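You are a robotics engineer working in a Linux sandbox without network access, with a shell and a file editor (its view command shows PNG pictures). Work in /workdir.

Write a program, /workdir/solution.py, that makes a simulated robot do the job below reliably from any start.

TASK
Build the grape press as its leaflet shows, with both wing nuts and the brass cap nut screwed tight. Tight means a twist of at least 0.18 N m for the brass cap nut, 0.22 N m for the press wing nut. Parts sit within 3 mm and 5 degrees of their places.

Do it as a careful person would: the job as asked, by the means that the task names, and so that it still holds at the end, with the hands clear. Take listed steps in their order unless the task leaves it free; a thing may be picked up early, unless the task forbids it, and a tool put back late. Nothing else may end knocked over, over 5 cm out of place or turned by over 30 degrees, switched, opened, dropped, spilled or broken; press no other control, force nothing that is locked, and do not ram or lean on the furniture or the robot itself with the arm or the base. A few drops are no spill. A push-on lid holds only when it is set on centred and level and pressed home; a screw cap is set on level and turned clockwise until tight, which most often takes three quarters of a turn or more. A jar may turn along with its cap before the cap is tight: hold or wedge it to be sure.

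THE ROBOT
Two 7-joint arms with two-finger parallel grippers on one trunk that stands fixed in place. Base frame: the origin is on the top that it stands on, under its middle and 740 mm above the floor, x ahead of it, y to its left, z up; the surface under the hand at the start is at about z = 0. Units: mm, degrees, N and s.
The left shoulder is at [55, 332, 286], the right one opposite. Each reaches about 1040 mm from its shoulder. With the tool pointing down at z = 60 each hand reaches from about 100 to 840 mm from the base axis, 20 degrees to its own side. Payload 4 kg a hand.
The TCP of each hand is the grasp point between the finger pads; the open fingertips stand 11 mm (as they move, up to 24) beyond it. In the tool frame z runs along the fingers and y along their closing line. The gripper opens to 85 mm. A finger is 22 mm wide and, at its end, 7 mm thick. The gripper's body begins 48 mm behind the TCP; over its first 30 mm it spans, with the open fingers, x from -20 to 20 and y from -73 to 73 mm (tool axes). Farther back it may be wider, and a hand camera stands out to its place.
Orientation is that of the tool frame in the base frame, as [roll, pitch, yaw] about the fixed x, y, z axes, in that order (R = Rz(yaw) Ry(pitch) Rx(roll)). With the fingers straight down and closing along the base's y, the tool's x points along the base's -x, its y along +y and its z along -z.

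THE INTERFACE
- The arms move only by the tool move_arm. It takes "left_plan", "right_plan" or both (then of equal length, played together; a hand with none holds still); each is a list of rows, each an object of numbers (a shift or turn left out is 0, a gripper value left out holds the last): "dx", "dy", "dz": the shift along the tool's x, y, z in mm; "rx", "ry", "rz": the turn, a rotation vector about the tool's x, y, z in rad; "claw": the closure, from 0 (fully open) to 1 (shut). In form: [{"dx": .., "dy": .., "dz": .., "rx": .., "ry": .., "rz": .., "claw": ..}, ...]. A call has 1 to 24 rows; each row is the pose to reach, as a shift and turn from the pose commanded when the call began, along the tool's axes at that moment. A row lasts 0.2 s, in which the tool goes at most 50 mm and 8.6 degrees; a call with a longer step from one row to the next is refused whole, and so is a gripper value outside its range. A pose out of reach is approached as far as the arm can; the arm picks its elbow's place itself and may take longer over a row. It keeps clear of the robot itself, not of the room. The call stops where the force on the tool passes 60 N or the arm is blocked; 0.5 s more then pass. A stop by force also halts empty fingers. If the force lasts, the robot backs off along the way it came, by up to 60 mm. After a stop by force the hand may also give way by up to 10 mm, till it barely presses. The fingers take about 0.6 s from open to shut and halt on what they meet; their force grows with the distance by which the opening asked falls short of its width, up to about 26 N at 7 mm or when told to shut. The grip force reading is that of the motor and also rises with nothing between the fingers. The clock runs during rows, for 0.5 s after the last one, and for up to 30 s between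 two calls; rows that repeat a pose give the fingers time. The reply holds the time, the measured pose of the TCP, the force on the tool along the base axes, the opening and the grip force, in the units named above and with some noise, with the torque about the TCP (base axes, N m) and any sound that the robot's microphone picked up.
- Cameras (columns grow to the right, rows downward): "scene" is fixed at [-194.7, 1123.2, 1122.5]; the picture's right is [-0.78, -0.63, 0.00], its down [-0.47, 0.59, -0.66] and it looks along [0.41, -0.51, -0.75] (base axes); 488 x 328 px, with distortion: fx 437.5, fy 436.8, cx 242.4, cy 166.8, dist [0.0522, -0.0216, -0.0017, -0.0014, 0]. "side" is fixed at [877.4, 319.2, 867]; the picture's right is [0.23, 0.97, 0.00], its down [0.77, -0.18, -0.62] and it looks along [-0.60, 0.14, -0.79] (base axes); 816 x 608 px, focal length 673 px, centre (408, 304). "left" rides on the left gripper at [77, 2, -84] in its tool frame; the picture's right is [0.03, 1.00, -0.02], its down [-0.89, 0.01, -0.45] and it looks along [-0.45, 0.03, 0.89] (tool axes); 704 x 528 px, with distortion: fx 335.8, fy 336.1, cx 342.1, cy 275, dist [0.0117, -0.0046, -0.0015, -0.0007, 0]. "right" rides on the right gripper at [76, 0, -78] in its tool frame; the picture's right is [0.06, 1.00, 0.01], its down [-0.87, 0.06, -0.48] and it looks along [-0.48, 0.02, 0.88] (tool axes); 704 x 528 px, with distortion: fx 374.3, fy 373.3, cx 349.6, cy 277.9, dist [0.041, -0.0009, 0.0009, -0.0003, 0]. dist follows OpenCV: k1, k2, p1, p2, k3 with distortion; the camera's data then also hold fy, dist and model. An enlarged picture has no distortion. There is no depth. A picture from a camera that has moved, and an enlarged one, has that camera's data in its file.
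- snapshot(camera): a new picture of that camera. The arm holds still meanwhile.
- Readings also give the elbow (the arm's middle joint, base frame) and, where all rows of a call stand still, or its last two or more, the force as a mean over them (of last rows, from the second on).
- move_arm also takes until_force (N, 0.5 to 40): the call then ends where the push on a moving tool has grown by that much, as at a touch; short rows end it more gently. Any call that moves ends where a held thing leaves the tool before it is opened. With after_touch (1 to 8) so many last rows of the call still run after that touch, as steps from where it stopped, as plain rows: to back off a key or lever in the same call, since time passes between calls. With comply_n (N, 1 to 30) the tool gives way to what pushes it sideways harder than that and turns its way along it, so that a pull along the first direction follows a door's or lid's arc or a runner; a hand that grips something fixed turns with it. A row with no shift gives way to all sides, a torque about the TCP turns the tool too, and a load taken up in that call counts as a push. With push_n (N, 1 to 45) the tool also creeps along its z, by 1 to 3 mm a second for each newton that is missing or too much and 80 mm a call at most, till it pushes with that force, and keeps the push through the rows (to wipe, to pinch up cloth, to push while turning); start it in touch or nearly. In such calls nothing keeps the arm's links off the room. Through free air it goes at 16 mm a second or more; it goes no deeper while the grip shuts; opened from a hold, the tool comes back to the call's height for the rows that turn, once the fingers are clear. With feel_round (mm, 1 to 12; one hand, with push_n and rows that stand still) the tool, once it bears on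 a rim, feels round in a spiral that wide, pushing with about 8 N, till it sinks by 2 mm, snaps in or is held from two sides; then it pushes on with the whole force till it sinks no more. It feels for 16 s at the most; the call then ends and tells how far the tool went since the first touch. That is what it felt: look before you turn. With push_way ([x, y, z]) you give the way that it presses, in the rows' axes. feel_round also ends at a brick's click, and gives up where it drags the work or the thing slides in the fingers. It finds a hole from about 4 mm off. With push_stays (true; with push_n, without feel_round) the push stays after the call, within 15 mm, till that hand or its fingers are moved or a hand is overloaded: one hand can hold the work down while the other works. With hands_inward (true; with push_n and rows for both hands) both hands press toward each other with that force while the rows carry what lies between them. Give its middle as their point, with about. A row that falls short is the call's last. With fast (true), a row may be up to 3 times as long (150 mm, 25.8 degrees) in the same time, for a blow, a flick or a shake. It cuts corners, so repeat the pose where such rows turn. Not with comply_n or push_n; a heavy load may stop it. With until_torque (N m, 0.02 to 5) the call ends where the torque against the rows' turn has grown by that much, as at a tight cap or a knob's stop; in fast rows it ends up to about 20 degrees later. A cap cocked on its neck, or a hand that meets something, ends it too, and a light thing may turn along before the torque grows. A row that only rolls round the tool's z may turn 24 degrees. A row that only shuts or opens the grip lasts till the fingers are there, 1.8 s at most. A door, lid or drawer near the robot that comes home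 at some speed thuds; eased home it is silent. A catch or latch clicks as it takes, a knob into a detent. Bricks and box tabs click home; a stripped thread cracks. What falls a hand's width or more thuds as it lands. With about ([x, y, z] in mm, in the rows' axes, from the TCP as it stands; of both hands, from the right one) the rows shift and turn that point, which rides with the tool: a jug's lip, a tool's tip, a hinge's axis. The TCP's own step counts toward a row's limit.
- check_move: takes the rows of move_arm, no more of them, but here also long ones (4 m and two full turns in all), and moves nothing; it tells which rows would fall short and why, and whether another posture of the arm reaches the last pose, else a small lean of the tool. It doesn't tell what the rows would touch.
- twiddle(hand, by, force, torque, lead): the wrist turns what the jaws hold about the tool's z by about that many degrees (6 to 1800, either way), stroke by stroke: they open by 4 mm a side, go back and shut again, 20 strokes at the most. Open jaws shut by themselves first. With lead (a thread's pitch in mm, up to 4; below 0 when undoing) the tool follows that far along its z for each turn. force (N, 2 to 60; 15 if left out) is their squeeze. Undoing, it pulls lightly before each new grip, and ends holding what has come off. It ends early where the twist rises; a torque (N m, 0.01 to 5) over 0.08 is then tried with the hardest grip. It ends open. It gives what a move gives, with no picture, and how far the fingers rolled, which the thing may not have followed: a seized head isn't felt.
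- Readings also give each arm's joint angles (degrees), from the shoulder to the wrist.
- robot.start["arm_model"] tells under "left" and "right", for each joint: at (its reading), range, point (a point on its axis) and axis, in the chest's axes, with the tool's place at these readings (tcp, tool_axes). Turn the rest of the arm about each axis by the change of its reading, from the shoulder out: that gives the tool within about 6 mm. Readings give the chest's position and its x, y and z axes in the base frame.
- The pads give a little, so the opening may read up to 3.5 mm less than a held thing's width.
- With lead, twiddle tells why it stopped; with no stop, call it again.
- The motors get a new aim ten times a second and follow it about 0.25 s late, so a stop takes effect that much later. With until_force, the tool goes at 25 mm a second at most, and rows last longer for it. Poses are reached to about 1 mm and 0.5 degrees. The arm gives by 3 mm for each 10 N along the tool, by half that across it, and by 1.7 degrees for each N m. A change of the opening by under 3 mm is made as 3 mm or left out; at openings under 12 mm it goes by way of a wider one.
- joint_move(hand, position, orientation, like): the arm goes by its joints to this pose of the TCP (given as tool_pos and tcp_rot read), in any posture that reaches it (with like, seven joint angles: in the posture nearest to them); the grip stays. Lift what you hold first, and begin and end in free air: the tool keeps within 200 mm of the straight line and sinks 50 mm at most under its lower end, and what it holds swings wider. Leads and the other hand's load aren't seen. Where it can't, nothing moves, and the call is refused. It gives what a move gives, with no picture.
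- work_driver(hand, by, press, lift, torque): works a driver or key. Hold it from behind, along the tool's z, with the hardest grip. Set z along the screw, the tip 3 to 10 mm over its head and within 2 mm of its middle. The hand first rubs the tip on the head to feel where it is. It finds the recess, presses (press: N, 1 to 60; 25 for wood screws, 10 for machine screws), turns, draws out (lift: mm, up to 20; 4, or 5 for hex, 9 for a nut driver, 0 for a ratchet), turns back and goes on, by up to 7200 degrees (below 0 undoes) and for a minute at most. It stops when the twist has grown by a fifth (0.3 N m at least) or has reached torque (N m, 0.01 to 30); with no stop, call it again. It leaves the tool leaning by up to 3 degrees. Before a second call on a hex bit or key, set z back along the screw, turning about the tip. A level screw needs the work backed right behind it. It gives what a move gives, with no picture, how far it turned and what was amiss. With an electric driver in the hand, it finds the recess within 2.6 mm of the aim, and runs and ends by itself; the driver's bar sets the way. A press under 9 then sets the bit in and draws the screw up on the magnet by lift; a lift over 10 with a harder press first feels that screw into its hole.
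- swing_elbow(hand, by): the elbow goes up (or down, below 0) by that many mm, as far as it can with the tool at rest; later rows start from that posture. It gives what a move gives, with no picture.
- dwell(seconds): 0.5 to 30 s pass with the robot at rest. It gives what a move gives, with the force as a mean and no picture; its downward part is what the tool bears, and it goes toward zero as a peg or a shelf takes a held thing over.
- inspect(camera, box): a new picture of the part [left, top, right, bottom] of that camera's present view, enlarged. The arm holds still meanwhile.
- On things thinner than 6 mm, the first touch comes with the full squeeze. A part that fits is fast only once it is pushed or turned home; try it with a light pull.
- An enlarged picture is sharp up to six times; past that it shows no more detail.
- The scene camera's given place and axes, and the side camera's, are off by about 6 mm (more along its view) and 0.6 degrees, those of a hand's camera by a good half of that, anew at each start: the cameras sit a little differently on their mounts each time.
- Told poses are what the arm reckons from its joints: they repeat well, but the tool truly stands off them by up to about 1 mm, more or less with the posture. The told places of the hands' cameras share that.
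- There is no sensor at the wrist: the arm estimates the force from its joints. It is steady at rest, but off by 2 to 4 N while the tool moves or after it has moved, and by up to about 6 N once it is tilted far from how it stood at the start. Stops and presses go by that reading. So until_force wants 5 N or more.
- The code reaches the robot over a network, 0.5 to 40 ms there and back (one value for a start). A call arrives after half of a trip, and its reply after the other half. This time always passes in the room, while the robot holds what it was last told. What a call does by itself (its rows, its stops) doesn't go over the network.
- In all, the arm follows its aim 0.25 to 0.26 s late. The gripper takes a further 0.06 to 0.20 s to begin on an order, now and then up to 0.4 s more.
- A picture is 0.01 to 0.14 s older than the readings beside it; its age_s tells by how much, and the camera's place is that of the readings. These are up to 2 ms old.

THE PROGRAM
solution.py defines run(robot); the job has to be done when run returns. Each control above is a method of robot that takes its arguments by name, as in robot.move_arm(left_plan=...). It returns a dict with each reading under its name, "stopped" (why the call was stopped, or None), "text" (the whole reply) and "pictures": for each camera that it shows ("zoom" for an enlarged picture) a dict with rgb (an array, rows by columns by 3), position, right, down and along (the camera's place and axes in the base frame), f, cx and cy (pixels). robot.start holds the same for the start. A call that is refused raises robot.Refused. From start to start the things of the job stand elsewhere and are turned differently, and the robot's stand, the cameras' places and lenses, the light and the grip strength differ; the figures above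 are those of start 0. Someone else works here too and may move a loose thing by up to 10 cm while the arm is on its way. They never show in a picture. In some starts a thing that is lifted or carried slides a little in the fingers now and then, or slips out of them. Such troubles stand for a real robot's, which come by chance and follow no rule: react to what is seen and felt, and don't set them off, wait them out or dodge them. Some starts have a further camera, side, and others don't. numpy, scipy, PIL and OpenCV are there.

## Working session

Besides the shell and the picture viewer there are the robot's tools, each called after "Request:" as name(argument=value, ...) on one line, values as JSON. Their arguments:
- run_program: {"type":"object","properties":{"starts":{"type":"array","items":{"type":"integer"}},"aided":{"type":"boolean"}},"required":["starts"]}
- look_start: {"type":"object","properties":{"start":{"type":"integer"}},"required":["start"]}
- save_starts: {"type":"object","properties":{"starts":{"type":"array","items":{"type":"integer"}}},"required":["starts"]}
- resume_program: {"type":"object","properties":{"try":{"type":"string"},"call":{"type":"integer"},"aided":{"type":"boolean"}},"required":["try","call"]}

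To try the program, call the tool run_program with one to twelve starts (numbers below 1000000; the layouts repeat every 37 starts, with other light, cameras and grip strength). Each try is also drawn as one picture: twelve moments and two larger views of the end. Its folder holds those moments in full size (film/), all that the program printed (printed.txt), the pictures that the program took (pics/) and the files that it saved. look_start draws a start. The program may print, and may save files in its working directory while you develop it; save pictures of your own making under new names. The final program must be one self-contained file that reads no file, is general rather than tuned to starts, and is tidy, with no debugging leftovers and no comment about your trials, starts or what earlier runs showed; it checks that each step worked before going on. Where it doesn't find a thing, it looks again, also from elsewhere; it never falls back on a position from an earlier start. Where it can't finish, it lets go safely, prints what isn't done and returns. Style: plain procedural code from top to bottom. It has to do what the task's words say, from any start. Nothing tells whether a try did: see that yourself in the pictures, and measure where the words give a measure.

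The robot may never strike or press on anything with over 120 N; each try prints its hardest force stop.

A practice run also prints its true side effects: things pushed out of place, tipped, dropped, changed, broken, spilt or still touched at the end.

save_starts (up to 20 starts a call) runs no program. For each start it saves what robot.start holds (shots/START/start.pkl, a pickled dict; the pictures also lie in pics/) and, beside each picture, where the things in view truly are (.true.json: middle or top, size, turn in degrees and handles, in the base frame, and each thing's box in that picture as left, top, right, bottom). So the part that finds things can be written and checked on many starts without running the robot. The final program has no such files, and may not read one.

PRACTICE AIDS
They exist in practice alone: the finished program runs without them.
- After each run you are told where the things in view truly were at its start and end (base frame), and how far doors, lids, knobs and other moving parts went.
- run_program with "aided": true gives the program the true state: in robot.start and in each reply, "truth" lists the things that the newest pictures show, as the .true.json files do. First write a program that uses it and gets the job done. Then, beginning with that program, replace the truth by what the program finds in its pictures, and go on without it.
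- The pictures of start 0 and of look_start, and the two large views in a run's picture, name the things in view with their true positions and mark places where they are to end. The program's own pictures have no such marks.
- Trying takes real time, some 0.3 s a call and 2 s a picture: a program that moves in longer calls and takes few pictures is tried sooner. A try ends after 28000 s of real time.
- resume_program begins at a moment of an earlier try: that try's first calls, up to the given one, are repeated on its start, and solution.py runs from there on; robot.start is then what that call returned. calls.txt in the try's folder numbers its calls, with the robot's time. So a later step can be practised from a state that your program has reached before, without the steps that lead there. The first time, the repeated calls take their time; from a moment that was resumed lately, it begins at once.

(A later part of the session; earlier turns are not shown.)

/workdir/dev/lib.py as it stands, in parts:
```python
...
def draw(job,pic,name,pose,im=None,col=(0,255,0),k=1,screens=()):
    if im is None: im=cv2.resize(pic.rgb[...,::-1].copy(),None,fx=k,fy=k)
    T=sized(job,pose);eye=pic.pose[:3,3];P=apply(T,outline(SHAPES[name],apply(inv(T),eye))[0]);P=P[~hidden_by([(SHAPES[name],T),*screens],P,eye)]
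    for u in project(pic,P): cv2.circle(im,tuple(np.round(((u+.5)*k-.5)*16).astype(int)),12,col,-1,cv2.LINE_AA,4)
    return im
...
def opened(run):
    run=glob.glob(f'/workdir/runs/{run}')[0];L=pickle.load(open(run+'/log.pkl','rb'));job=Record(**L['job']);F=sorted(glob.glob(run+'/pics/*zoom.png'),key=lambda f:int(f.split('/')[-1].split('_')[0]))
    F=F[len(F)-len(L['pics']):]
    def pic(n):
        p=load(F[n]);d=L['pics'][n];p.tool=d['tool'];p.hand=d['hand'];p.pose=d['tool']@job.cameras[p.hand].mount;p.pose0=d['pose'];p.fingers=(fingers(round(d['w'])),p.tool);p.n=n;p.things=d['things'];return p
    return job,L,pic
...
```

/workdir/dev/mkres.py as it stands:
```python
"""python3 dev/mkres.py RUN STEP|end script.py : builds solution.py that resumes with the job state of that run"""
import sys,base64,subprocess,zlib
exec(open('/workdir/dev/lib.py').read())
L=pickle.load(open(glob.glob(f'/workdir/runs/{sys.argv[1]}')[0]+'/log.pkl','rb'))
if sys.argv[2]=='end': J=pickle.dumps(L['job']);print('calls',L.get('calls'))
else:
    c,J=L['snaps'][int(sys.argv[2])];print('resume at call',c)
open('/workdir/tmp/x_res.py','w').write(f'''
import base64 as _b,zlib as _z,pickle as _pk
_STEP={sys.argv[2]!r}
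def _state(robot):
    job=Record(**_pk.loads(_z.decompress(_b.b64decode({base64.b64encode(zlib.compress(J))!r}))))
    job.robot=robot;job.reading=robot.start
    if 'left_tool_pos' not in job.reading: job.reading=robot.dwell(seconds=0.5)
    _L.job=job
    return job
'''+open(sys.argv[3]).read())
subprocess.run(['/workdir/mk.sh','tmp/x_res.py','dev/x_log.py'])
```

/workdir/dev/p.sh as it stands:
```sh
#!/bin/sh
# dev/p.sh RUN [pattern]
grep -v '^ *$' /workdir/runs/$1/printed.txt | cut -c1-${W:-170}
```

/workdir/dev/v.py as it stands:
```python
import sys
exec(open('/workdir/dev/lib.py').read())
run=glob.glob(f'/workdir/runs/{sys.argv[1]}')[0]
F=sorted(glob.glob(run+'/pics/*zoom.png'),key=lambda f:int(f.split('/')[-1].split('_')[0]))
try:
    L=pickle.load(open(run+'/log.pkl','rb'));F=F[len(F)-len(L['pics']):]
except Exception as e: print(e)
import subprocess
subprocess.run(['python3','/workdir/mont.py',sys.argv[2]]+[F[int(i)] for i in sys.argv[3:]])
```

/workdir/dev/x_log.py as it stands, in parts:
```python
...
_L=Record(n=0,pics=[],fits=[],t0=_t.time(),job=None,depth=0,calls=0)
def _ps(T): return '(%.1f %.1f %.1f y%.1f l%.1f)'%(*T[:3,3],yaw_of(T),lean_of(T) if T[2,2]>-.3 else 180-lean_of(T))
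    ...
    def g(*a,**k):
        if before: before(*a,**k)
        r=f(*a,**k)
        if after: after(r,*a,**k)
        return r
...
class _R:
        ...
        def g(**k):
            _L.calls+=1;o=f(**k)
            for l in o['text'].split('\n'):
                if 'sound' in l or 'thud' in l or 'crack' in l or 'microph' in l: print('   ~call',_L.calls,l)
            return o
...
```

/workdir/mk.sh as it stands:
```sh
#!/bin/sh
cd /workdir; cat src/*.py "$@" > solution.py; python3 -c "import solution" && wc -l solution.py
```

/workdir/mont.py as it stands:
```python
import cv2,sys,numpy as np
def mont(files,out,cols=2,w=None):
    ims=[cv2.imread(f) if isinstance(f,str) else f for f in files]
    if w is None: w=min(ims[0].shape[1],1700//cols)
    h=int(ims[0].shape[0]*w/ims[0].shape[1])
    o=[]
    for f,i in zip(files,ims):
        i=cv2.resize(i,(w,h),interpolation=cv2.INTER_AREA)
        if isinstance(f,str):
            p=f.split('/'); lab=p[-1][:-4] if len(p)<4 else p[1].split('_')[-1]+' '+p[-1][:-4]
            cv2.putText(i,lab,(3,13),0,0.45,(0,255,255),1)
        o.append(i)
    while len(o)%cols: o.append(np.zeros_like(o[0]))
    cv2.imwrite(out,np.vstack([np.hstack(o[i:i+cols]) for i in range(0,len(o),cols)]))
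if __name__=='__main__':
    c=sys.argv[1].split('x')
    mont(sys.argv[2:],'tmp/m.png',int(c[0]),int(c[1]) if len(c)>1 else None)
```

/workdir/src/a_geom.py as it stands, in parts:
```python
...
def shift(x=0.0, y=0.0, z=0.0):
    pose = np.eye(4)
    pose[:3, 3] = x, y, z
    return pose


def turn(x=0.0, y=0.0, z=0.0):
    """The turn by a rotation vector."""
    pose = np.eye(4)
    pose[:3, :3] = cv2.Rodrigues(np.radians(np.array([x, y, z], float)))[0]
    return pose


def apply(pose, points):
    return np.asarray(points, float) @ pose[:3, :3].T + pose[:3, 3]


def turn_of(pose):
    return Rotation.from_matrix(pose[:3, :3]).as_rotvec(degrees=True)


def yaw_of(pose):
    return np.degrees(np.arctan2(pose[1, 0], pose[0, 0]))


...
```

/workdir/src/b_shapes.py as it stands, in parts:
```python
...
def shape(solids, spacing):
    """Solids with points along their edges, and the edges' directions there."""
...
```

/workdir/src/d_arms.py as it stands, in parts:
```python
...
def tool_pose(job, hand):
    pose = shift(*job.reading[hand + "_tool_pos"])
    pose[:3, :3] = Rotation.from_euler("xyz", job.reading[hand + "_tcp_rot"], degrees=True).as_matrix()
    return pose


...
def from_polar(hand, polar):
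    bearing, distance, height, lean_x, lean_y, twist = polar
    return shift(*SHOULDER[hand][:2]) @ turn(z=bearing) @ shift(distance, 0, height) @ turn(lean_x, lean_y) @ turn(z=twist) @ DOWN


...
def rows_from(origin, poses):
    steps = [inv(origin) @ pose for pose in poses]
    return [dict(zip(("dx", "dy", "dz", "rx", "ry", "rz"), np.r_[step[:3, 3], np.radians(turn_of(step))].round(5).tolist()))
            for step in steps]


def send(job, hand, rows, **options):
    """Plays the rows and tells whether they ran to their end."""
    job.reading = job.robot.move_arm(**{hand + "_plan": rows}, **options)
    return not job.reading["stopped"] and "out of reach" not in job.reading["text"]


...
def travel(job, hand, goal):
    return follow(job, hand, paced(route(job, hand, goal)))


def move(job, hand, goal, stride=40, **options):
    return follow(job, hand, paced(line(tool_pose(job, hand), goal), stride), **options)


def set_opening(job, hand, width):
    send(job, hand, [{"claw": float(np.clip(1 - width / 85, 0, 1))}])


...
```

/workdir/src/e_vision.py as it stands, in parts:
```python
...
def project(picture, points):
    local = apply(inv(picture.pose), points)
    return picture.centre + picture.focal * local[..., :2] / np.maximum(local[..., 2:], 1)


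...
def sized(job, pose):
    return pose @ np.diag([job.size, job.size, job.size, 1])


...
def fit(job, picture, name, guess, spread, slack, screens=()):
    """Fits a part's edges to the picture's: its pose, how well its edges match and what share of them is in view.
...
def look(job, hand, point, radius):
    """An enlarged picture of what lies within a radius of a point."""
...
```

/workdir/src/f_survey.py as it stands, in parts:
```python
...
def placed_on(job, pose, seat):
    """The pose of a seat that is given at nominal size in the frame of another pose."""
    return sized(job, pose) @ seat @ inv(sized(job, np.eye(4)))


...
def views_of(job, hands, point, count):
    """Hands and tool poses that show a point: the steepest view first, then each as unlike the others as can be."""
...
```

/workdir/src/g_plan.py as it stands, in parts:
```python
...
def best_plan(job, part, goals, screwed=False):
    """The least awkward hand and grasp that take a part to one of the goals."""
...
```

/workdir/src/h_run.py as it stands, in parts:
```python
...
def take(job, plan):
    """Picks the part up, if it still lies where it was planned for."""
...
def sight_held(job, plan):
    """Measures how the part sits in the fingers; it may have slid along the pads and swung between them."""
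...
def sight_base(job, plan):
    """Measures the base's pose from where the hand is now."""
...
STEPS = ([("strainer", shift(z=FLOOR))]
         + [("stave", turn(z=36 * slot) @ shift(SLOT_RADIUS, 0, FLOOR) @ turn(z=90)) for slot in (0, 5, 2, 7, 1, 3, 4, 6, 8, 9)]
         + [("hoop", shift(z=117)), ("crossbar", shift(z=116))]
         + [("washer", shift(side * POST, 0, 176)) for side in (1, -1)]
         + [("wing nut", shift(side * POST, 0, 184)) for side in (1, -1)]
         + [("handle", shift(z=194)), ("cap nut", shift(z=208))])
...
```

```bash
cd /workdir && dev/p.sh 016_start5 | sed -n '/^#11/,$p'; for s in 3 9 18; do echo == $s; dev/p.sh 016_start$s | sed -n '/^#11/,/^#12/p';  dev/p.sh 016_start$s | tail -7; done
```

```text
#11 call 265 hoop
[t453 w411 p79] TAKE hoop (662.3 103.0 -4.3 y3.0 l0.0) left cost 0.3 w 5 tool (665.4 43.5 38.3 y3.0 l0.0) -> (504.2 -142.1 154.5 y54.8 l0.1)
   sight p79 True 0.57 [-0.  -1.2  0.4] [0.1 0.  0.7]
   took True w -0.1 42.7 [-0.2, -0.2, -3.0]
   held p80 0.52 [-0.4 -0.6 -1. ] [-0.3 -0.1 -1.5] w -0.1
   base p81 0.46 sh 0.44 [-0.5  0.3 -0.1] [-0.   0.   0.1]
   short 4.9 [-1.04  0.15] [-0.2, 1.1, -1.5]
   sight p82 False 0.38 [1.3 4.9 2.4] [-0.2  0.1  1.4]
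#12 call 285 crossbar
[t487 w442 p83] TAKE crossbar (196.4 -134.3 -2.2 y-71.9 l0.0) left cost 0.0 w 35 tool (196.4 -134.3 62.7 y-71.9 l0.0) -> (455.0 -107.9 175.8 y54.9 l0.1)
   sight p83 True 0.52 [ 0.8 -1.2  0. ] [-0.   0.1  0. ]
   took True w 0.0 44.6 [-2.4, -0.6, -6.2]
   held p84 0.39 [ 0.3 -0.3 -0.3] [-0.2  0.3 -0.2] w 0.0
   base p85 0.44 sh 0.10 [0.5 0.1 0. ] [-0. -0. -0.]
   short 0.6 [0.22 0.02] [-1.7, 0.0, -2.8]
   sight p86 True 0.48 [-0.1  0.1  0.1] [ 0.1  0.  -0.3]
#13 call 304 washer
[t518 w468 p87] TAKE washer (635.0 -15.3 -2.9 y0.0 l0.0) left cost 0.3 w 25 tool (635.0 -15.3 22.6 y60.0 l0.0) -> (512.9 -25.3 195.4 y-85.1 l0.1)
   sight p87 True 0.73 [-0.6 -0.9 -0.1] [-0.  0.  0.]
   took True w -0.6 44.9 [-1.1, -0.8, 0.4]
   held p88 0.57 [ 0.5 -0.7 -0.7] [-0.7  0.1 -0. ] w -0.6
   base p89 0.39 sh 0.20 [-0.2  0.4 -0. ] [ 0.   0.  -0.2]
   short 0.2 [0.24 0.56] [-1.2, 0.2, 0.1]
   sight p90 True 0.72 [-0.8 -0.5  0.4] [-0.  0. -0.]
#14 call 322 washer
[t543 w489 p91] TAKE washer (734.9 -74.7 -2.8 y-0.0 l0.0) right cost 1.7 w 25 tool (734.4 -74.7 23.4 y-0.0 l10.0) -> (396.6 -188.8 196.1 y-85.3 l10.0)
   sight p91 True 0.79 [-0.3 -0.8 -0.2] [0. 0. 0.]
   took True w -1.8 44.9 [1.5, -0.3, -0.7]
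   held p92 0.61 [ 0.2  0.1 -0.4] [ 0.1 -0.4  0. ] w -1.8
   base p93 0.51 sh 0.24 [ 0.  -0.5 -0. ] [-0.   0.   0.1]
   short 0.8 [-0.29  0.01] [1.9, 0.2, 2.5]
   sight p94 True 0.79 [-0.4 -0.5  0.4] [ 0.  0. -0.]
#15 call 343 wing nut
[t577 w514 p95] TAKE wing nut (691.4 -111.5 -2.9 y-67.6 l0.0) right cost 0.5 w 22 tool (691.4 -111.5 23.4 y-67.6 l0.0) -> (513.1 -25.6 204.0 y154.8 l0.1)
   sight p95 True 0.71 [ 0.5  0.7 -0.7] [-0.   0.  -0.1]
   took True w -0.2 45.0 [2.3, 0.0, -0.8]
   held p96 0.67 [-0.4 -0.5 -0.7] [-0.1  0.7  0. ] w -0.2
   base p97 0.44 sh 0.29 [ 0.3 -0.  -0. ] [ 0.  0. -0.]
   !send right 6 ['until_force'] stopped in row 6 (right hand): the force on the tool changed by as much as was asked [] (514.2 -25.7 212.8 y154.9 l0.7) [0.4, -1.2, 1.1] 
   short 7.6 [ 0.59 -0.02] [0.4, -1.2, 1.1]
   stroke 0 0 True 0.01 score 0.70 [102.22   0.42 190.98] lag 1.9 lean 0.4
   stroke 1 -1 True 0.17 score 0.69 [101.99   0.33 190.32] lag 0.4 lean 0.4
   stroke 2 -2 True 0.11 score 0.70 [102.12   0.19 189.59] lag 0.7 lean 0.2
   stroke 3 -2 True 0.14 score 0.70 [102.13   0.49 188.84] lag 0.7 lean 0.4
   stroke 4 -3 True 0.24 score 0.67 [102.08   0.38 187.93] lag 0.2 lean 0.4
   stroke 5 -3 True 0.08 score 0.66 [102.08   0.5  187.22] lag 0.5 lean 0.5
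   stroke 6 -3 True 0.19 score 0.71 [102.07   0.32 186.62] lag 0.5 lean 0.3
   stroke 7 -4 True 0.23 score 0.72 [102.32   0.4  185.74] lag 0.4 lean 0.3
   stroke 8 -4 True 0.13 score 0.69 [102.26   0.23 185.  ] lag 0.9 lean 0.3
   stroke 9 -5 True 0.06 score 0.70 [102.07   0.34 184.33] lag 0.4 lean 0.2
   !send right 24 ['about', 'until_torque'] stopped in row 9 (right hand): the torque grew by the amount asked [] (513.4 -24.7 205.4 y98.7 l0.9) [-0.8, 2.8, -0.2] [2.8, 6
   stroke 10 -5 False 0.27 score 0.69 [101.85   0.13 184.21] lag 27.4 lean 0.2
   tight True
   sight p109 True 0.69 [-0.1  0.1 -0.3] [ 0.  -0.   0.1]
#16 call 422 wing nut
[t734 w712 p110] TAKE wing nut (761.8 -7.1 -2.9 y-26.6 l0.0) left cost 4.5 w 22 tool (761.2 -6.8 24.2 y-26.6 l10.0) -> (304.9 17.1 23.6 y60.0 l10.0)
   sight p110 True 0.65 [ 1.1 -1.4 -0.6] [-0.   0.   0.1]
   took True w -0.2 44.5 [-0.4, 0.1, -1.8]
   held p111 0.53 [-0.3  0.4 -1. ] [ 0.   0.5 -0.2] w -0.2
   short 0.6 [ 0.02 -0.46] [0.7, 1.9, 0.1]
   sight p112 True 0.63 [ 0.4 -0.1 -0.2] [0.  0.  0.1]
[t772 w740 p113] TAKE wing nut (305.4 18.0 -3.7 y60.1 l0.0) left cost 0.6 w 22 tool (305.5 18.0 22.6 y-119.9 l0.0) -> (397.4 -189.5 204.0 y34.7 l0.1)
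   sight p113 True 0.68 [-0.   0.6  0.1] [ 0.  -0.   0.1]
   took True w -0.2 44.9 [0.3, -0.1, -0.1]
   held p114 0.58 [ 0.4 -0.2 -0.6] [ 0.2 -0.5 -0.3] w -0.2
   base p115 0.23 sh 0.08 [-0.  0.  0.] [ 0. -0.  0.]
   short 7.1 [-0.67 -1.31] [-0.7, -3.7, 0.9]
   stroke 0 0 True 0.08 score 0.65 [-103.21    0.17  191.34] lag 2.1 lean 0.6
   stroke 1 -2 True 0.2 score 0.62 [-102.9     0.02  190.53] lag 0.4 lean 0.4
   stroke 2 -3 True 0.08 score 0.64 [-102.96    0.56  189.71] lag -0.1 lean 0.3
   stroke 3 -3 True 0.18 score 0.65 [-103.05    0.47  189.14] lag 0.2 lean 0.5
   stroke 4 -3 True 0.51 score 0.63 [-103.12    0.32  188.61] lag 0.3 lean 0.5
   stroke 5 -3 True 0.18 score 0.64 [-102.88    0.32  187.81] lag 0.1 lean 0.5
   stroke 6 -3 True 0.46 score 0.65 [-103.27    0.43  186.89] lag 0.7 lean 0.7
   stroke 7 -3 True 0.22 score 0.66 [-103.07    0.51  186.24] lag 0.3 lean 0.6
   stroke 8 -3 True 0.28 score 0.66 [-103.23    0.48  185.38] lag 0.6 lean 0.6
   stroke 9 -3 True 0.4 score 0.63 [-103.3     0.55  184.82] lag 0.7 lean 0.6
   !send left 24 ['about', 'until_torque'] stopped in row 11 (left hand): the torque grew by the amount asked [] (397.2 -190.5 205.6 y-36.9 l0.2) [-1.0, 0.1, 0.2] [78.7, 
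   stroke 10 -3 False 0.3 score 0.61 [-103.04   -0.29  184.72] lag 35.4 lean 0.2
   tight True
   sight p127 True 0.64 [ 0.8  0.5 -0.1] [ 0.  -0.   0.1]
#17 call 523 handle
[t933 w1006 p128] TAKE handle (445.7 143.8 -3.0 y30.0 l0.0) left cost 0.8 w 17 tool (445.7 143.8 23.4 y30.0 l0.0) -> (455.4 -107.5 214.0 y54.7 l0.1)
   sight p128 True 0.51 [-0.8 -0.8 -0.8] [0.  0.  0.2]
   took True w 0.4 44.4 [-0.7, 0.0, -1.8]
   held p129 0.35 [-0.5 -0.8 -0.1] [ 0.   0.1 -0.1] w 0.4
   base p130 0.52 sh 0.15 [-0.2  0.1  0. ] [-0.   0.   0.1]
   short 0.7 [-0.04 -0.09] [-0.7, -1.3, 0.2]
   sight p131 True 0.50 [ 0.1 -0.   0. ] [-0.   0.   0.3]
#18 call 540 cap nut
[t957 w1033 p132] TAKE cap nut (619.4 -59.5 -3.0 y0.1 l0.0) left cost 0.2 w 26 tool (619.4 -59.5 23.1 y0.1 l0.0) -> (455.1 -107.5 227.5 y74.9 l0.1)
   sight p132 True 0.72 [-0.6 -0.9 -0.4] [-0.   0.   0.5]
   took True w -0.1 45.1 [0.0, -1.6, -1.4]
   held p133 0.60 [-0.3 -0.2 -0.7] [-0.   0.2  0. ] w -0.1
   base p134 0.45 sh 0.19 [ 0.4 -0.1  0.1] [ 0.   0.  -0.1]
   short 5.4 [0.18 0.24] [0.4, -0.2, 0.7]
#19 call 554 screw cap
(455.7 -107.7 230.1 y154.0 l0.3) None ['time_s: 1042.0', 'fingers rolled: 1000.0', 'strokes: 6']
   cap 0.63 [  0.27   0.45 210.55]
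(455.2 -107.2 228.7 y-72.3 l1.1) the twist at the wrist rose to the torque asked for ['time_s: 1120.1', 'fingers rolled: 804.0', 'strokes: 7', 'stopped: the twist at the 
   cap 0.68 [  0.06   0.44 208.36]
   tight True
   sight p137 True 0.67 [0.3 0.4 0.2] [ 0.  -0.   0.2]
[t1128 w1375 p138] END
== 3
#11 call 259 hoop
[t440 w407 p73] TAKE hoop (62.7 -156.9 0.4 y-0.1 l0.1) left cost 7.2 w 5 tool (64.8 -100.5 43.9 y-0.1 l20.1) -> (361.8 -42.2 151.3 y-95.3 l20.0)
   sight p73 True 0.67 [-1.4  1.8 -1.8] [-0.  -0.1  1.2]
   took False w 13.9 0.1 [0.9, 0.0, 0.8]
[t453 w416 p74] TAKE hoop (61.2 -155.1 -1.4 y1.1 l0.1) left cost 10.4 w 5 tool (64.9 -98.6 42.3 y-178.9 l32.0) -> (250.2 -25.0 151.6 y-95.3 l32.0)
   sight p74 False 0.03 [-1.9  2.  -0.2] [ -0.    0.1 -81.3]
[t475 w428 p76]   found again hoop (125.0 -194.2 -1.5 y-3.7 l0.0)
   took False w 80.4 0.0 [-0.1, 0.0, -0.2]
[t475 w428 p76] TAKE hoop (125.0 -194.2 -1.5 y-3.7 l0.0) left cost 0.0 w 5 tool (128.7 -138.0 40.1 y-3.7 l0.0) -> (362.0 -40.2 149.4 y-95.3 l0.0)
   sight p76 True 0.65 [0.3 1.5 0.1] [-0.1 -0.   0.6]
   took True w 0.2 34.7 [2.3, -1.8, -1.7]
   held p77 0.61 [ 0.9  0.9 -0.7] [ 0.2 -0.4  0.7] w 0.2
   base p78 0.51 sh 0.43 [-0.9 -0.8  0.2] [ 0.  -0.  -0.2]
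   !send left 7 ['until_force'] stopped in row 7 (left hand): the force on the tool changed by as much as was asked [] (362.5 -40.8 155.3 y-96.6 l0.8) [-0.6, 1.8, 1.6] [1
   short 4.8 [0.74 0.3 ] [-0.6, 1.8, 1.6]
   sight p79 False 0.35 [-4.6  0.7  2.3] [-0.1 -0.1  0.2]
#12 call 292 crossbar
   stroke 14 55 False 0.17 score 0.58 [103.46   0.67 182.7 ] lag 41.2 lean 0.7
   tight True
   sight p113 True 0.70 [-0.7  0.6 -0.4] [-0.  -0.  -0.3]
#16 call 481 wing nut
Not done: the wing nut is out of reach
   !send right 23 []  ['right hand out of reach, approached as far as the arm can: row 22 (row 22: joint 1 at its end (1 is at the shoulder); short by 31.0 mm and 0.0 deg
[t853 w858 p114] END
== 9
#11 call 256 hoop
[t436 w389 p71] TAKE hoop (371.6 376.3 -1.8 y-66.6 l0.0) left cost 0.1 w 5 tool (425.9 399.8 40.6 y-66.6 l0.0) -> (231.1 559.9 154.4 y-90.0 l0.0)
   sight p71 True 0.63 [ 0.4  0.5 -0.2] [-0.1  0.   1.3]
   took True w -0.1 25.5 [-1.6, -1.1, -0.8]
   held p72 0.53 [ 1.   0.6 -2. ] [ 1.  -0.3  1.3] w -0.1
   base p73 0.42 sh 0.36 [ 0.1 -0.3  0.3] [-0.   0.  -0.1]
   short 2.3 [-0.14  1.16] [-2.8, -0.9, -0.5]
   sight p74 True 0.46 [-1.3 -4.6  1. ] [ 0.2 -0.3 -0.7]
#12 call 274 crossbar
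   !send right 13 []  ['right hand out of reach, approached as far as the arm can: row 4 (row 4: the arm would meet the other arm; short by 35.0 mm and 4.0 degrees)'] (19
   took False w 63.6 0.3 [0.0, -2.8, -0.5]
[t910 w886 p107] TAKE wing nut (-22.7 249.4 -1.2 y-13.6 l0.0) left cost 42.8 w 22 tool (-31.5 251.5 25.9 y166.4 l45.0) -> (368.4 568.3 25.5 y110.0 l45.0)
   !send left 24 []  ["left hand out of reach, approached as far as the arm can: row 8 (row 8: the arm would meet the robot's body; short by 8.0 mm and 2.0 degrees)"] (-1
   took False w 63.6 0.0 [1.5, -1.2, 0.2]
Not done: the wing nut could not be fitted
[t935 w899 p107] END
== 18
#11 call 278 hoop
[t500 w448 p78] TAKE hoop (466.1 -314.5 -2.2 y56.5 l0.0) right cost 0.2 w 5 tool (416.7 -281.8 40.3 y-123.5 l0.0) -> (237.6 -12.3 154.6 y172.4 l0.0)
   sight p78 True 0.69 [-0.4  1.3 -1.1] [-0.   0.  -2.2]
   took True w -0.2 25.5 [-0.5, 0.7, -2.5]
   ~call 288 heard: thud
   !send right 24 [] stopped in row 15 (right hand): the held thing left the tool [] (389.7 -233.8 360.2 y-79.9 l0.3) [-0.7, -0.8, 0.2] [-13.3, 5.7, -32.8, 91.7, 3.3, 83.
[t520 w461 p79] TAKE hoop (464.8 -314.1 -3.2 y54.3 l0.0) right cost 0.3 w 5 tool (416.7 -279.5 39.2 y-125.7 l0.0) -> (237.6 -12.3 154.6 y172.4 l0.0)
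   sight p79 False 0.01 [-1.9  0.1  0.2] [-0.  -0.  -1.3]
[t538 w472 p81]   found again hoop (466.3 -245.7 -2.9 y-88.3 l0.0)
   took False w 79.9 0.1 [0.0, -0.9, -0.6]
[t538 w472 p81] TAKE hoop (466.3 -245.7 -2.9 y-88.3 l0.0) right cost 0.0 w 5 tool (525.5 -243.9 39.6 y-88.3 l0.0) -> (237.6 -12.3 154.6 y-7.6 l0.0)
   sight p81 True 0.74 [ 0.1 -0.5 -0.3] [-0.1 -0.  -1.8]
   took True w -0.2 26.2 [0.1, -0.5, -2.5]
   held p82 0.71 [-0.9 -0.3 -0.9] [ 0.9 -0.3  0.8] w -0.2
   base p83 0.49 sh 0.41 [-0.3 -0.2 -0.1] [0. 0. 0.]
   !send right 7 ['until_force'] stopped in row 7 (right hand): the force on the tool changed by as much as was asked [] (240.3 -12.8 158.3 y-8.5 l1.3) [0.4, -1.0, -0.6] 
   short 4.8 [ 0.6  -0.46] [0.4, -1.0, -0.6]
   sight p84 False 0.45 [ 0.7 -6.5  1.5] [0.2 0.2 0.9]
#12 call 313 crossbar
   held p94 0.80 [-0.2 -0.  -0.2] [-0.1  0.7  0. ] w -1.6
   base p95 0.37 sh 0.15 [-0.7  0.2  0.1] [ 0.  -0.   0.1]
   short 0.5 [ 0.43 -0.08] [-1.2, 0.3, 1.2]
   sight p96 True 0.82 [ 0.3 -0.9  0.3] [-0.  0. -0.]
#15 call 368 wing nut
Not done: the wing nut is out of reach
[t668 w573 p97] END
```

```bash
cd /workdir && python3 - <<'E'
exec(open('/workdir/dev/lib.py').read())
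ims=[]
for run,n in (('016_start18',84),('016_start5',82),('016_start3',79),('016_start9',74)):
    job,L,pic=opened(run);p=pic(n)
    base=[t for t in p.things if t[0]=='base'][0][1]
    f=max([f for f in L['fits'] if f[0]==n and f[1]=='hoop'],key=lambda f:f[4])
    b=fit(job,p,'hoop',f[3],(5,5,5,4,4,4),3);b=fit(job,p,'hoop',b.pose,(5,5,5,4,4,4),1.5)
    E=inv(base)@b.pose;print(run,'%.2f'%b.score,E[:3,3]/job.size,turn_of(E@turn(z=-yaw_of(E))),yaw_of(E),'tool',(inv(base)@p.tool)[:3,3])
    ims.append(draw(job,p,'hoop',b.pose))
mont(ims,'tmp/m.png',2,760)
E
```

```text
016_start18 0.66 [  0.66  -6.27 119.72] [ 2.14  1.52 -0.03] 0.09359528470538121 tool [  2.98  60.19 246.38]
016_start5 0.54 [  1.39   4.68 120.35] [-2.14  0.94  0.02] 2.2786290916493246 tool [  1.82 -59.22 248.76]
016_start3 0.60 [  4.51  -0.74 120.99] [ 2.12  2.77 -0.05] 177.6487556516808 tool [ -0.68 -56.01 241.36]
016_start9 0.53 [ -1.11  -4.47 118.86] [ 0.8  -1.11  0.01] -0.900544640516184 tool [  0.69  60.21 244.7 ]
```

View /workdir/tmp/m.png

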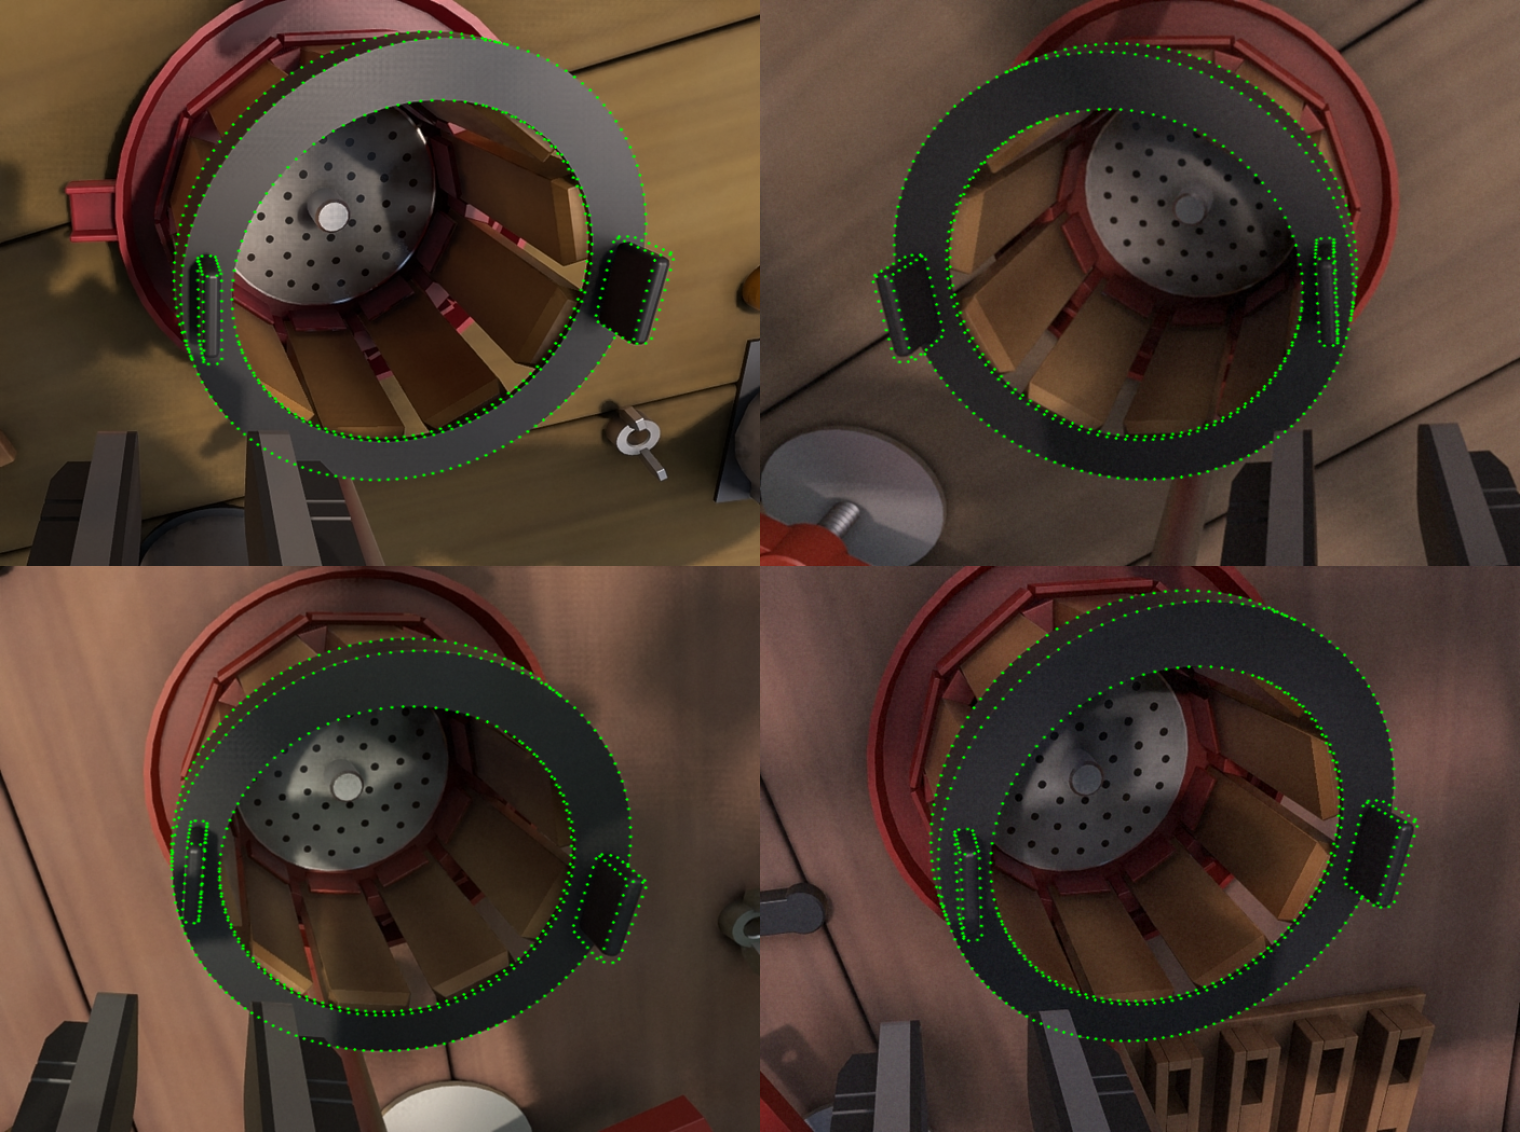

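```bash
cd /workdir && cat > dev/e3.py <<'E'
def run(robot):
    job=_state(robot)
    name,seat=STEPS[11];goal=placed_on(job,job.base.pose,seat)
    part=[t for t in job.things if t.name=='hoop'][0]
    plan=best_plan(job,part,[goal]);take(job,plan);h=plan.hand
    offset = inv(job.base.pose) @ plan.goal
    travel(job,h,shift(z=38)@plan.goal@inv(plan.held));sight_held(job,plan);sight_base(job,plan)
    goal=job.base.pose@offset;tool=goal@inv(plan.held)
    def see(tag,guess=None):
        T=tool_pose(job,h);g=T@plan.held if guess is None else guess
        p=look(job,h,g[:3,3],90);b=fit(job,p,'hoop',g,(4,4,4,3,3,3),2.5)
        E=inv(goal)@b.pose;Q=inv(goal)@T@plan.held
        print(tag,'%.2f'%b.score,'seen',E[:3,3].round(1),turn_of(E).round(1),'by tool',Q[:3,3].round(1),turn_of(Q).round(1),'F',(goal[:3,:3].T@job.reading[h+'_force']).round(1));return b.pose
    print('lug',(inv(goal)@tool)[:3,3])
    move(job,h,shift(z=16)@tool,8);see('z16')
    def go(*steps): send(job,h,rows_from(tool,[goal@s@inv(goal)@tool for s in steps]))
    for z in range(14,0,-2):
        go(shift(z=-1),shift(z=-2),shift(z=-2),shift(z=-2));see('z%d'%z)
    for r in (1,2):
        go(*[shift(r*np.cos(a),r*np.sin(a)) for a in np.linspace(0,2*np.pi,13)],shift(),shift(),shift());see('circle %d'%r)
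    go(*[turn(z=a) for a in (1,2,3,3,1,-1,-3,-3,-1,0,0,0)]);see('twist')
    go(shift(z=-1),shift(z=-2),shift(z=-2),shift(z=-2));see('z0')
    go(shift(z=-1),shift(z=-2),shift(z=-2),shift(z=-2));see('z-2')
    go(shift(z=1),shift(z=2),shift(z=2),shift(z=2));see('z0')
    set_opening(job,h,19);g=see('open')
    move(job,h,shift(z=80)@tool,25);see('up',g)
E
python3 dev/mkres.py 016_start5 11 dev/e3.py
```

```text
1275 solution.py
resume at call 265
```

Request:
resume_program(try="016_start5", call=265)

```text
start 5: the program ran to its end; ended at 510 s after 46 calls; force stops 0; side effects: none; picture: runs/017_start5/film.png
truly, at the start (base frame, mm): grape press base middle [447.0, -102.0, 94.0], turned -125.0 degrees; strainer disc middle [656.0, -200.0, 9.0], turned -160.0 degrees; oak stave middle [332.0, 158.0, 57.0], turned -78.0 degrees; oak stave middle [291.0, 150.0, 57.0], turned 105.0 degrees; oak stave middle [250.0, 142.0, 57.0], turned -77.0 degrees; oak stave middle [210.0, 133.0, 57.0], turned -78.0 degrees; oak stave middle [169.0, 125.0, 57.0], turned -78.0 degrees; oak stave middle [318.0, 222.0, 57.0], turned -78.0 degrees; oak stave middle [278.0, 214.0, 57.0], turned -78.0 degrees; oak stave middle [237.0, 205.0, 57.0], turned -78.0 degrees; oak stave middle [196.0, 197.0, 57.0], turned -78.0 degrees; oak stave middle [156.0, 189.0, 57.0], turned -78.0 degrees; basket hoop middle [663.0, 102.0, 14.0], turned 3.0 degrees; press crossbar middle [196.0, -136.0, 47.0], turned -72.0 degrees; spindle handle middle [446.0, 142.0, 4.0], turned -150.0 degrees; thick washer middle [635.0, -16.0, 1.0], turned -108.0 degrees
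truly, at the end (base frame, mm): grape press base middle [447.0, -102.0, 94.0], turned -125.0 degrees; strainer disc middle [458.0, -107.0, 39.0], turned -165.0 degrees; oak stave middle [423.0, -153.0, 76.0], turned -35.0 degrees; oak stave middle [510.0, -125.0, 76.0], turned -107.0 degrees; oak stave middle [489.0, -154.0, 76.0], turned -144.0 degrees; oak stave middle [456.0, -163.0, 76.0], turned -179.0 degrees; oak stave middle [510.0, -89.0, 76.0], turned -71.0 degrees; oak stave middle [421.0, -62.0, 76.0], turned -143.0 degrees; oak stave middle [401.0, -92.0, 76.0], turned -107.0 degrees; oak stave middle [454.0, -50.0, 76.0], turned -179.0 degrees; oak stave middle [403.0, -126.0, 76.0], turned 109.0 degrees; oak stave middle [488.0, -61.0, 76.0], turned -35.0 degrees; basket hoop middle [458.0, -104.0, 131.0], turned 56.0 degrees; press crossbar middle [196.0, -136.0, 47.0], turned -72.0 degrees; spindle handle middle [446.0, 142.0, 4.0], turned -150.0 degrees; thick washer middle [635.0, -16.0, 1.0], turned -108.0 degrees
```

```bash
cd /workdir && dev/p.sh 017_start5
```

```text
[t453 w314 p0] TAKE hoop (662.3 103.0 -4.3 y3.0 l0.0) left cost 0.3 w 5 tool (665.4 43.5 38.3 y3.0 l0.0) -> (504.2 -142.1 154.5 y54.8 l0.1)
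   sight p0 True 0.60 [ 0.1 -1.1  0.6] [ 0.1 -0.   0.8]
   took True w -0.1 42.6 [-1.5, 2.0, -3.6]
   held p1 0.55 [-1.1 -0.2 -0.6] [-0.2  0.  -1.2] w -0.1
   base p2 0.45 sh 0.45 [-0.2  0.3 -0.1] [-0.   0.   0.1]
lug [  2.43 -59.7   43.84]
z16 0.53 seen [ 0.1 -0.4 16.5] [ 0.3 -0.2  0.2] by tool [-0.2 -0.2 16.3] [ 0.3 -0.2  0.2] F [-0.2 -0.1 -2.8]
z14 0.53 seen [ 0.1 -0.1 14.6] [ 0.3 -0.2  0.1] by tool [-0.1 -0.3 14.5] [ 0.3 -0.2  0.2] F [-0.1  0.9 -2.4]
z12 0.52 seen [ 0.1 -0.5 12.6] [ 0.3 -0.2  0.1] by tool [-0.  -0.5 12.7] [ 0.3 -0.2  0.2] F [ 0.1  0.2 -1.9]
z10 0.51 seen [ 0.1 -0.  10.3] [ 0.2 -0.2  0.1] by tool [ 0.1 -0.2 10.1] [ 0.3 -0.2  0.2] F [-1.4  0.4 -2.4]
z8 0.49 seen [ 0.1 -0.7  9.2] [ 0.3 -0.1  0.2] by tool [-0.1 -0.9  8.9] [ 0.3 -0.1  0.2] F [ 0.6 -0.7 -1.4]
z6 0.48 seen [-0.  -0.3  8.4] [ 0.4 -0.2  2.3] by tool [-0.2 -0.6  8.1] [ 0.3 -0.2  0.1] F [-1.4 -1.1  1.6]
z4 0.48 seen [-0.2  0.2  7.4] [ 0.7 -0.3  0.2] by tool [-0.6 -0.1  6.7] [ 0.4 -0.4  0.1] F [0.2 0.  4. ]
z2 0.50 seen [0.7 0.3 6. ] [1.  0.5 0.3] by tool [ 0.4 -0.3  5.6] [0.3 0.3 0.3] F [ 1.1 -1.   4.4]
circle 1 0.51 seen [ 0.6 -0.1  6.4] [1.  0.5 0.3] by tool [ 0.4 -0.7  5.5] [0.4 0.3 0.2] F [1.2 0.9 3.4]
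circle 2 0.53 seen [0.2 0.3 5.2] [ 1.  -0.1  0.3] by tool [-0.2  0.   4.3] [ 0.4 -0.2  0.3] F [-2.1  0.1  2.4]
twist 0.49 seen [0.3 0.2 3.9] [0.6 0.1 2.4] by tool [0.2 0.2 3.6] [ 0.2  0.  -0. ] F [ 0.7 -0.6  2.5]
z0 0.53 seen [ 0.4 -0.1  3.8] [0.8 0.2 0. ] by tool [ 0.3 -0.2  3.4] [ 0.3  0.1 -0. ] F [ 0.9 -0.4  3.7]
z-2 0.51 seen [ 0.6 -0.4  3.9] [ 1.   0.4 -0. ] by tool [ 0.6 -0.6  2.9] [ 0.2  0.2 -0. ] F [ 1.8 -1.   6.3]
z0 0.51 seen [ 0.4 -0.3  3.8] [0.9 0.3 0. ] by tool [ 0.5 -0.5  3. ] [ 0.1  0.1 -0. ] F [ 1.4 -1.   4.4]
open 0.56 seen [ 3.6 -0.1  1.7] [ 0.5  2.3 -0.5] by tool [ 0.4 -0.1  3.5] [ 0.1  0.1 -0.1] F [-0.9 -0.1  0.5]
up 0.55 seen [ 4.1 -0.3  1.8] [0.4 2.1 1.5] by tool [-0.9  0.1 76. ] [0.1 0.  0.4] F [-0.7  0.5  0.1]
[t510 w387 p19] END
```

```bash
cd /workdir && cat > dev/e4.py <<'E'
def run(robot):
    job=_state(robot)
    name,seat=STEPS[11];goal=placed_on(job,job.base.pose,seat)
    part=[t for t in job.things if t.name=='hoop'][0]
    plan=best_plan(job,part,[goal]);take(job,plan);h=plan.hand
    travel(job,h,from_polar(h,(-35,560,360,0,0,90)));sight_held(job,plan)
    move(job,h,from_polar(h,(-35,640,330,0,-125,90)))
    P=(tool_pose(job,h)@plan.held)[:3,3];print(P,_ps(tool_pose(job,h)))
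    _L.fits.append((-1,'hoop',None,tool_pose(job,h)@plan.held,0,0,0,0))
    for hand,tool in views_of(job,['right'],P+(25,-20,-60),3):
        travel(job,hand,tool);look(job,hand,P,85);look(job,hand,P+(0,0,-50),40)
E
python3 dev/mkres.py 016_start5 11 dev/e4.py
```

```text
1260 solution.py
resume at call 265
```

Request:
resume_program(try="016_start5", call=265)

```text
start 5: the program ran to its end; ended at 499 s after 23 calls; force stops 0; side effects: gp hoop is still touched; picture: runs/018_start5/film.png
truly, at the start (base frame, mm): grape press base middle [447.0, -102.0, 94.0], turned -125.0 degrees; strainer disc middle [656.0, -200.0, 9.0], turned -160.0 degrees; oak stave middle [332.0, 158.0, 57.0], turned -78.0 degrees; oak stave middle [291.0, 150.0, 57.0], turned 105.0 degrees; oak stave middle [250.0, 142.0, 57.0], turned -77.0 degrees; oak stave middle [210.0, 133.0, 57.0], turned -78.0 degrees; oak stave middle [169.0, 125.0, 57.0], turned -78.0 degrees; oak stave middle [318.0, 222.0, 57.0], turned -78.0 degrees; oak stave middle [278.0, 214.0, 57.0], turned -78.0 degrees; oak stave middle [237.0, 205.0, 57.0], turned -78.0 degrees; oak stave middle [196.0, 197.0, 57.0], turned -78.0 degrees; oak stave middle [156.0, 189.0, 57.0], turned -78.0 degrees; basket hoop middle [663.0, 102.0, 14.0], turned 3.0 degrees; press crossbar middle [196.0, -136.0, 47.0], turned -72.0 degrees; spindle handle middle [446.0, 142.0, 4.0], turned -150.0 degrees; thick washer middle [635.0, -16.0, 1.0], turned -108.0 degrees
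truly, at the end (base frame, mm): grape press base middle [447.0, -102.0, 94.0], turned -125.0 degrees; strainer disc middle [458.0, -107.0, 39.0], turned -165.0 degrees; oak stave middle [422.0, -155.0, 76.0], turned -35.0 degrees; oak stave middle [510.0, -125.0, 76.0], turned -107.0 degrees; oak stave middle [489.0, -154.0, 76.0], turned -143.0 degrees; oak stave middle [456.0, -165.0, 76.0], turned -179.0 degrees; oak stave middle [510.0, -89.0, 76.0], turned -71.0 degrees; oak stave middle [421.0, -62.0, 76.0], turned -143.0 degrees; oak stave middle [400.0, -91.0, 76.0], turned -107.0 degrees; oak stave middle [455.0, -50.0, 76.0], turned -179.0 degrees; oak stave middle [401.0, -126.0, 76.0], turned 109.0 degrees; oak stave middle [488.0, -61.0, 76.0], turned -35.0 degrees; basket hoop middle [629.0, -70.0, 295.0], turned 55.0 degrees; press crossbar middle [196.0, -136.0, 47.0], turned -72.0 degrees; spindle handle middle [446.0, 142.0, 4.0], turned -150.0 degrees; thick washer middle [635.0, -16.0, 1.0], turned -108.0 degrees
```

```bash
cd /workdir && dev/p.sh 018_start5; python3 dev/v.py 018_start5 3x560 1 3 5 2 4 6
```

```text
[t453 w0 p0] TAKE hoop (662.3 103.0 -4.3 y3.0 l0.0) left cost 0.3 w 5 tool (665.4 43.5 38.3 y3.0 l0.0) -> (504.2 -142.1 154.5 y54.8 l0.1)
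   sight p0 True 0.59 [ 0.1 -1.1  0.7] [0.1 0.  0.7]
   took True w -0.1 43.4 [-0.2, -0.1, -3.2]
   held p1 0.45 [-1.  -0.1 -1.1] [-0.3 -0.   1.1] w -0.1
[640.38 -78.48 304.22] (584.0 -37.4 328.3 y54.9 l55.4)
[t499 w41 p8] END
```

View /workdir/tmp/m.png

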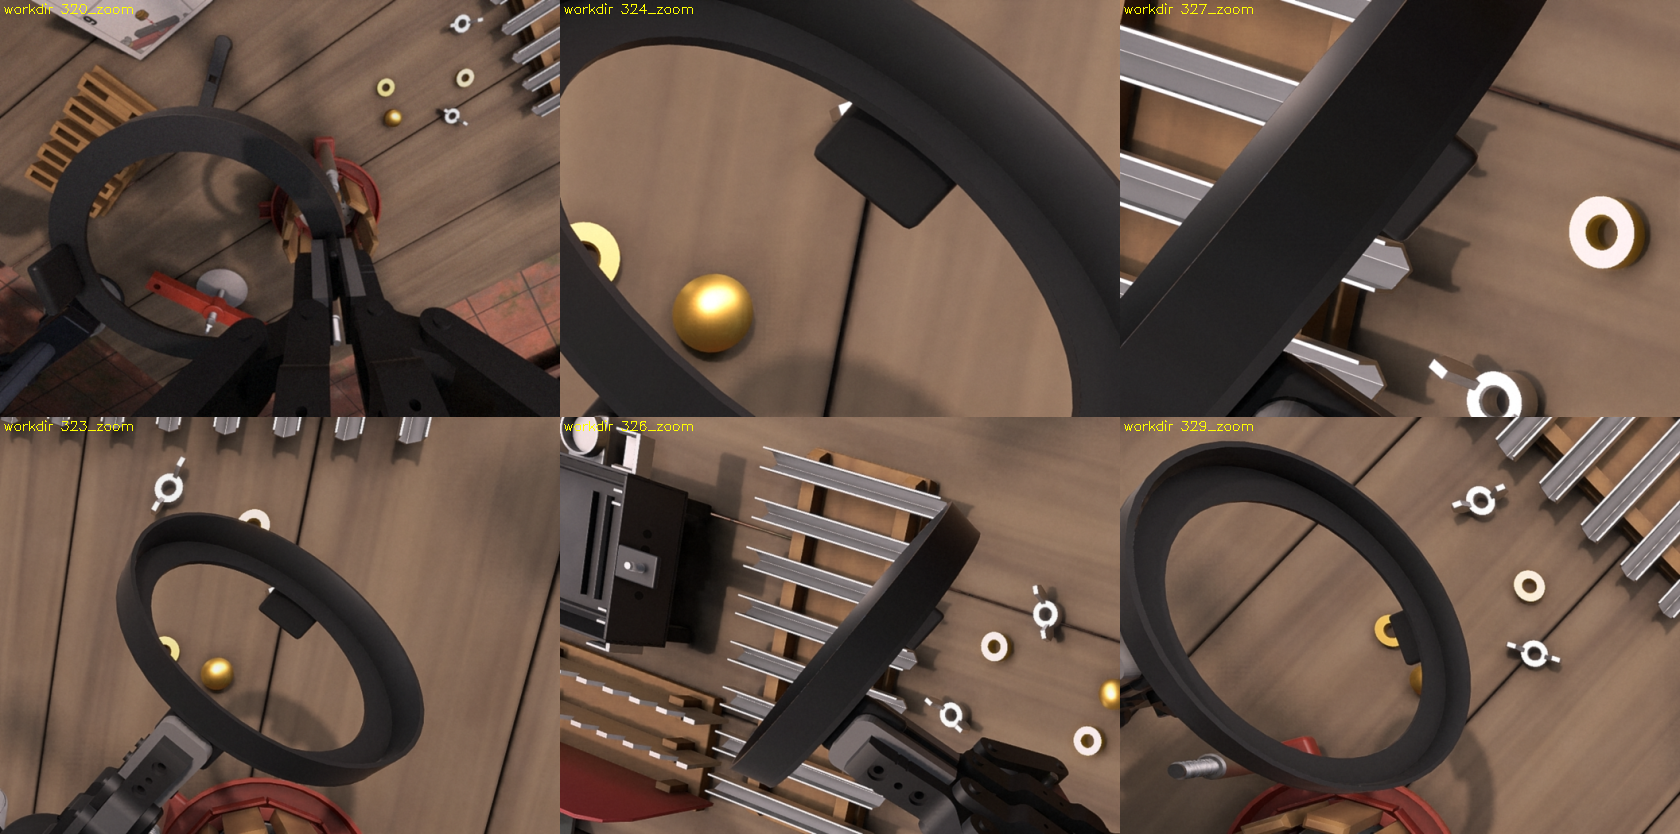

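```bash
cd /workdir && python3 - <<'E'
exec(open('/workdir/dev/lib.py').read())
job,L,pic=opened('018_start5')
g=[f for f in L['fits'] if f[0]==-1][0][3]
ims=[]
for n in (6,3,4):
    p=pic(n);p.rgb=np.uint8(np.clip((p.rgb.astype(float)-15)*4.5,0,255))
    q=pic(n if n!=3 else 2)
    b=fit(job,q,'hoop',g,(5,5,5,3,3,3),4);b=fit(job,q,'hoop',b.pose,(5,5,5,3,3,3),1);print(b.score)
    im=p.rgb[...,::-1].copy()
    for (r,z),c in (((69.5,0),(0,255,0)),((68,0),(0,255,255)),((65.2,13),(0,0,255)),((53,13),(255,0,0))):
        for a in np.radians(np.arange(0,360,12)):
            u=project(p,apply(sized(job,b.pose),(r*np.cos(a),r*np.sin(a),z)));cv2.circle(im,tuple(np.round(u*16).astype(int)),20,c,-1,cv2.LINE_AA,4)
    ims.append(im)
ims[2]=cv2.resize(ims[2][90:290,440:707],ims[0].shape[1::-1],interpolation=cv2.INTER_CUBIC);print(ims[0].shape)
ims.append(cv2.resize(ims[0][20:220,20:287],ims[0].shape[1::-1],interpolation=cv2.INTER_CUBIC))
mont(ims,'tmp/m.png',2,780)
E
```

```text
0.5139364803743124
0.5797434748619529
0.4404445588694318
(525, 704, 3)
```

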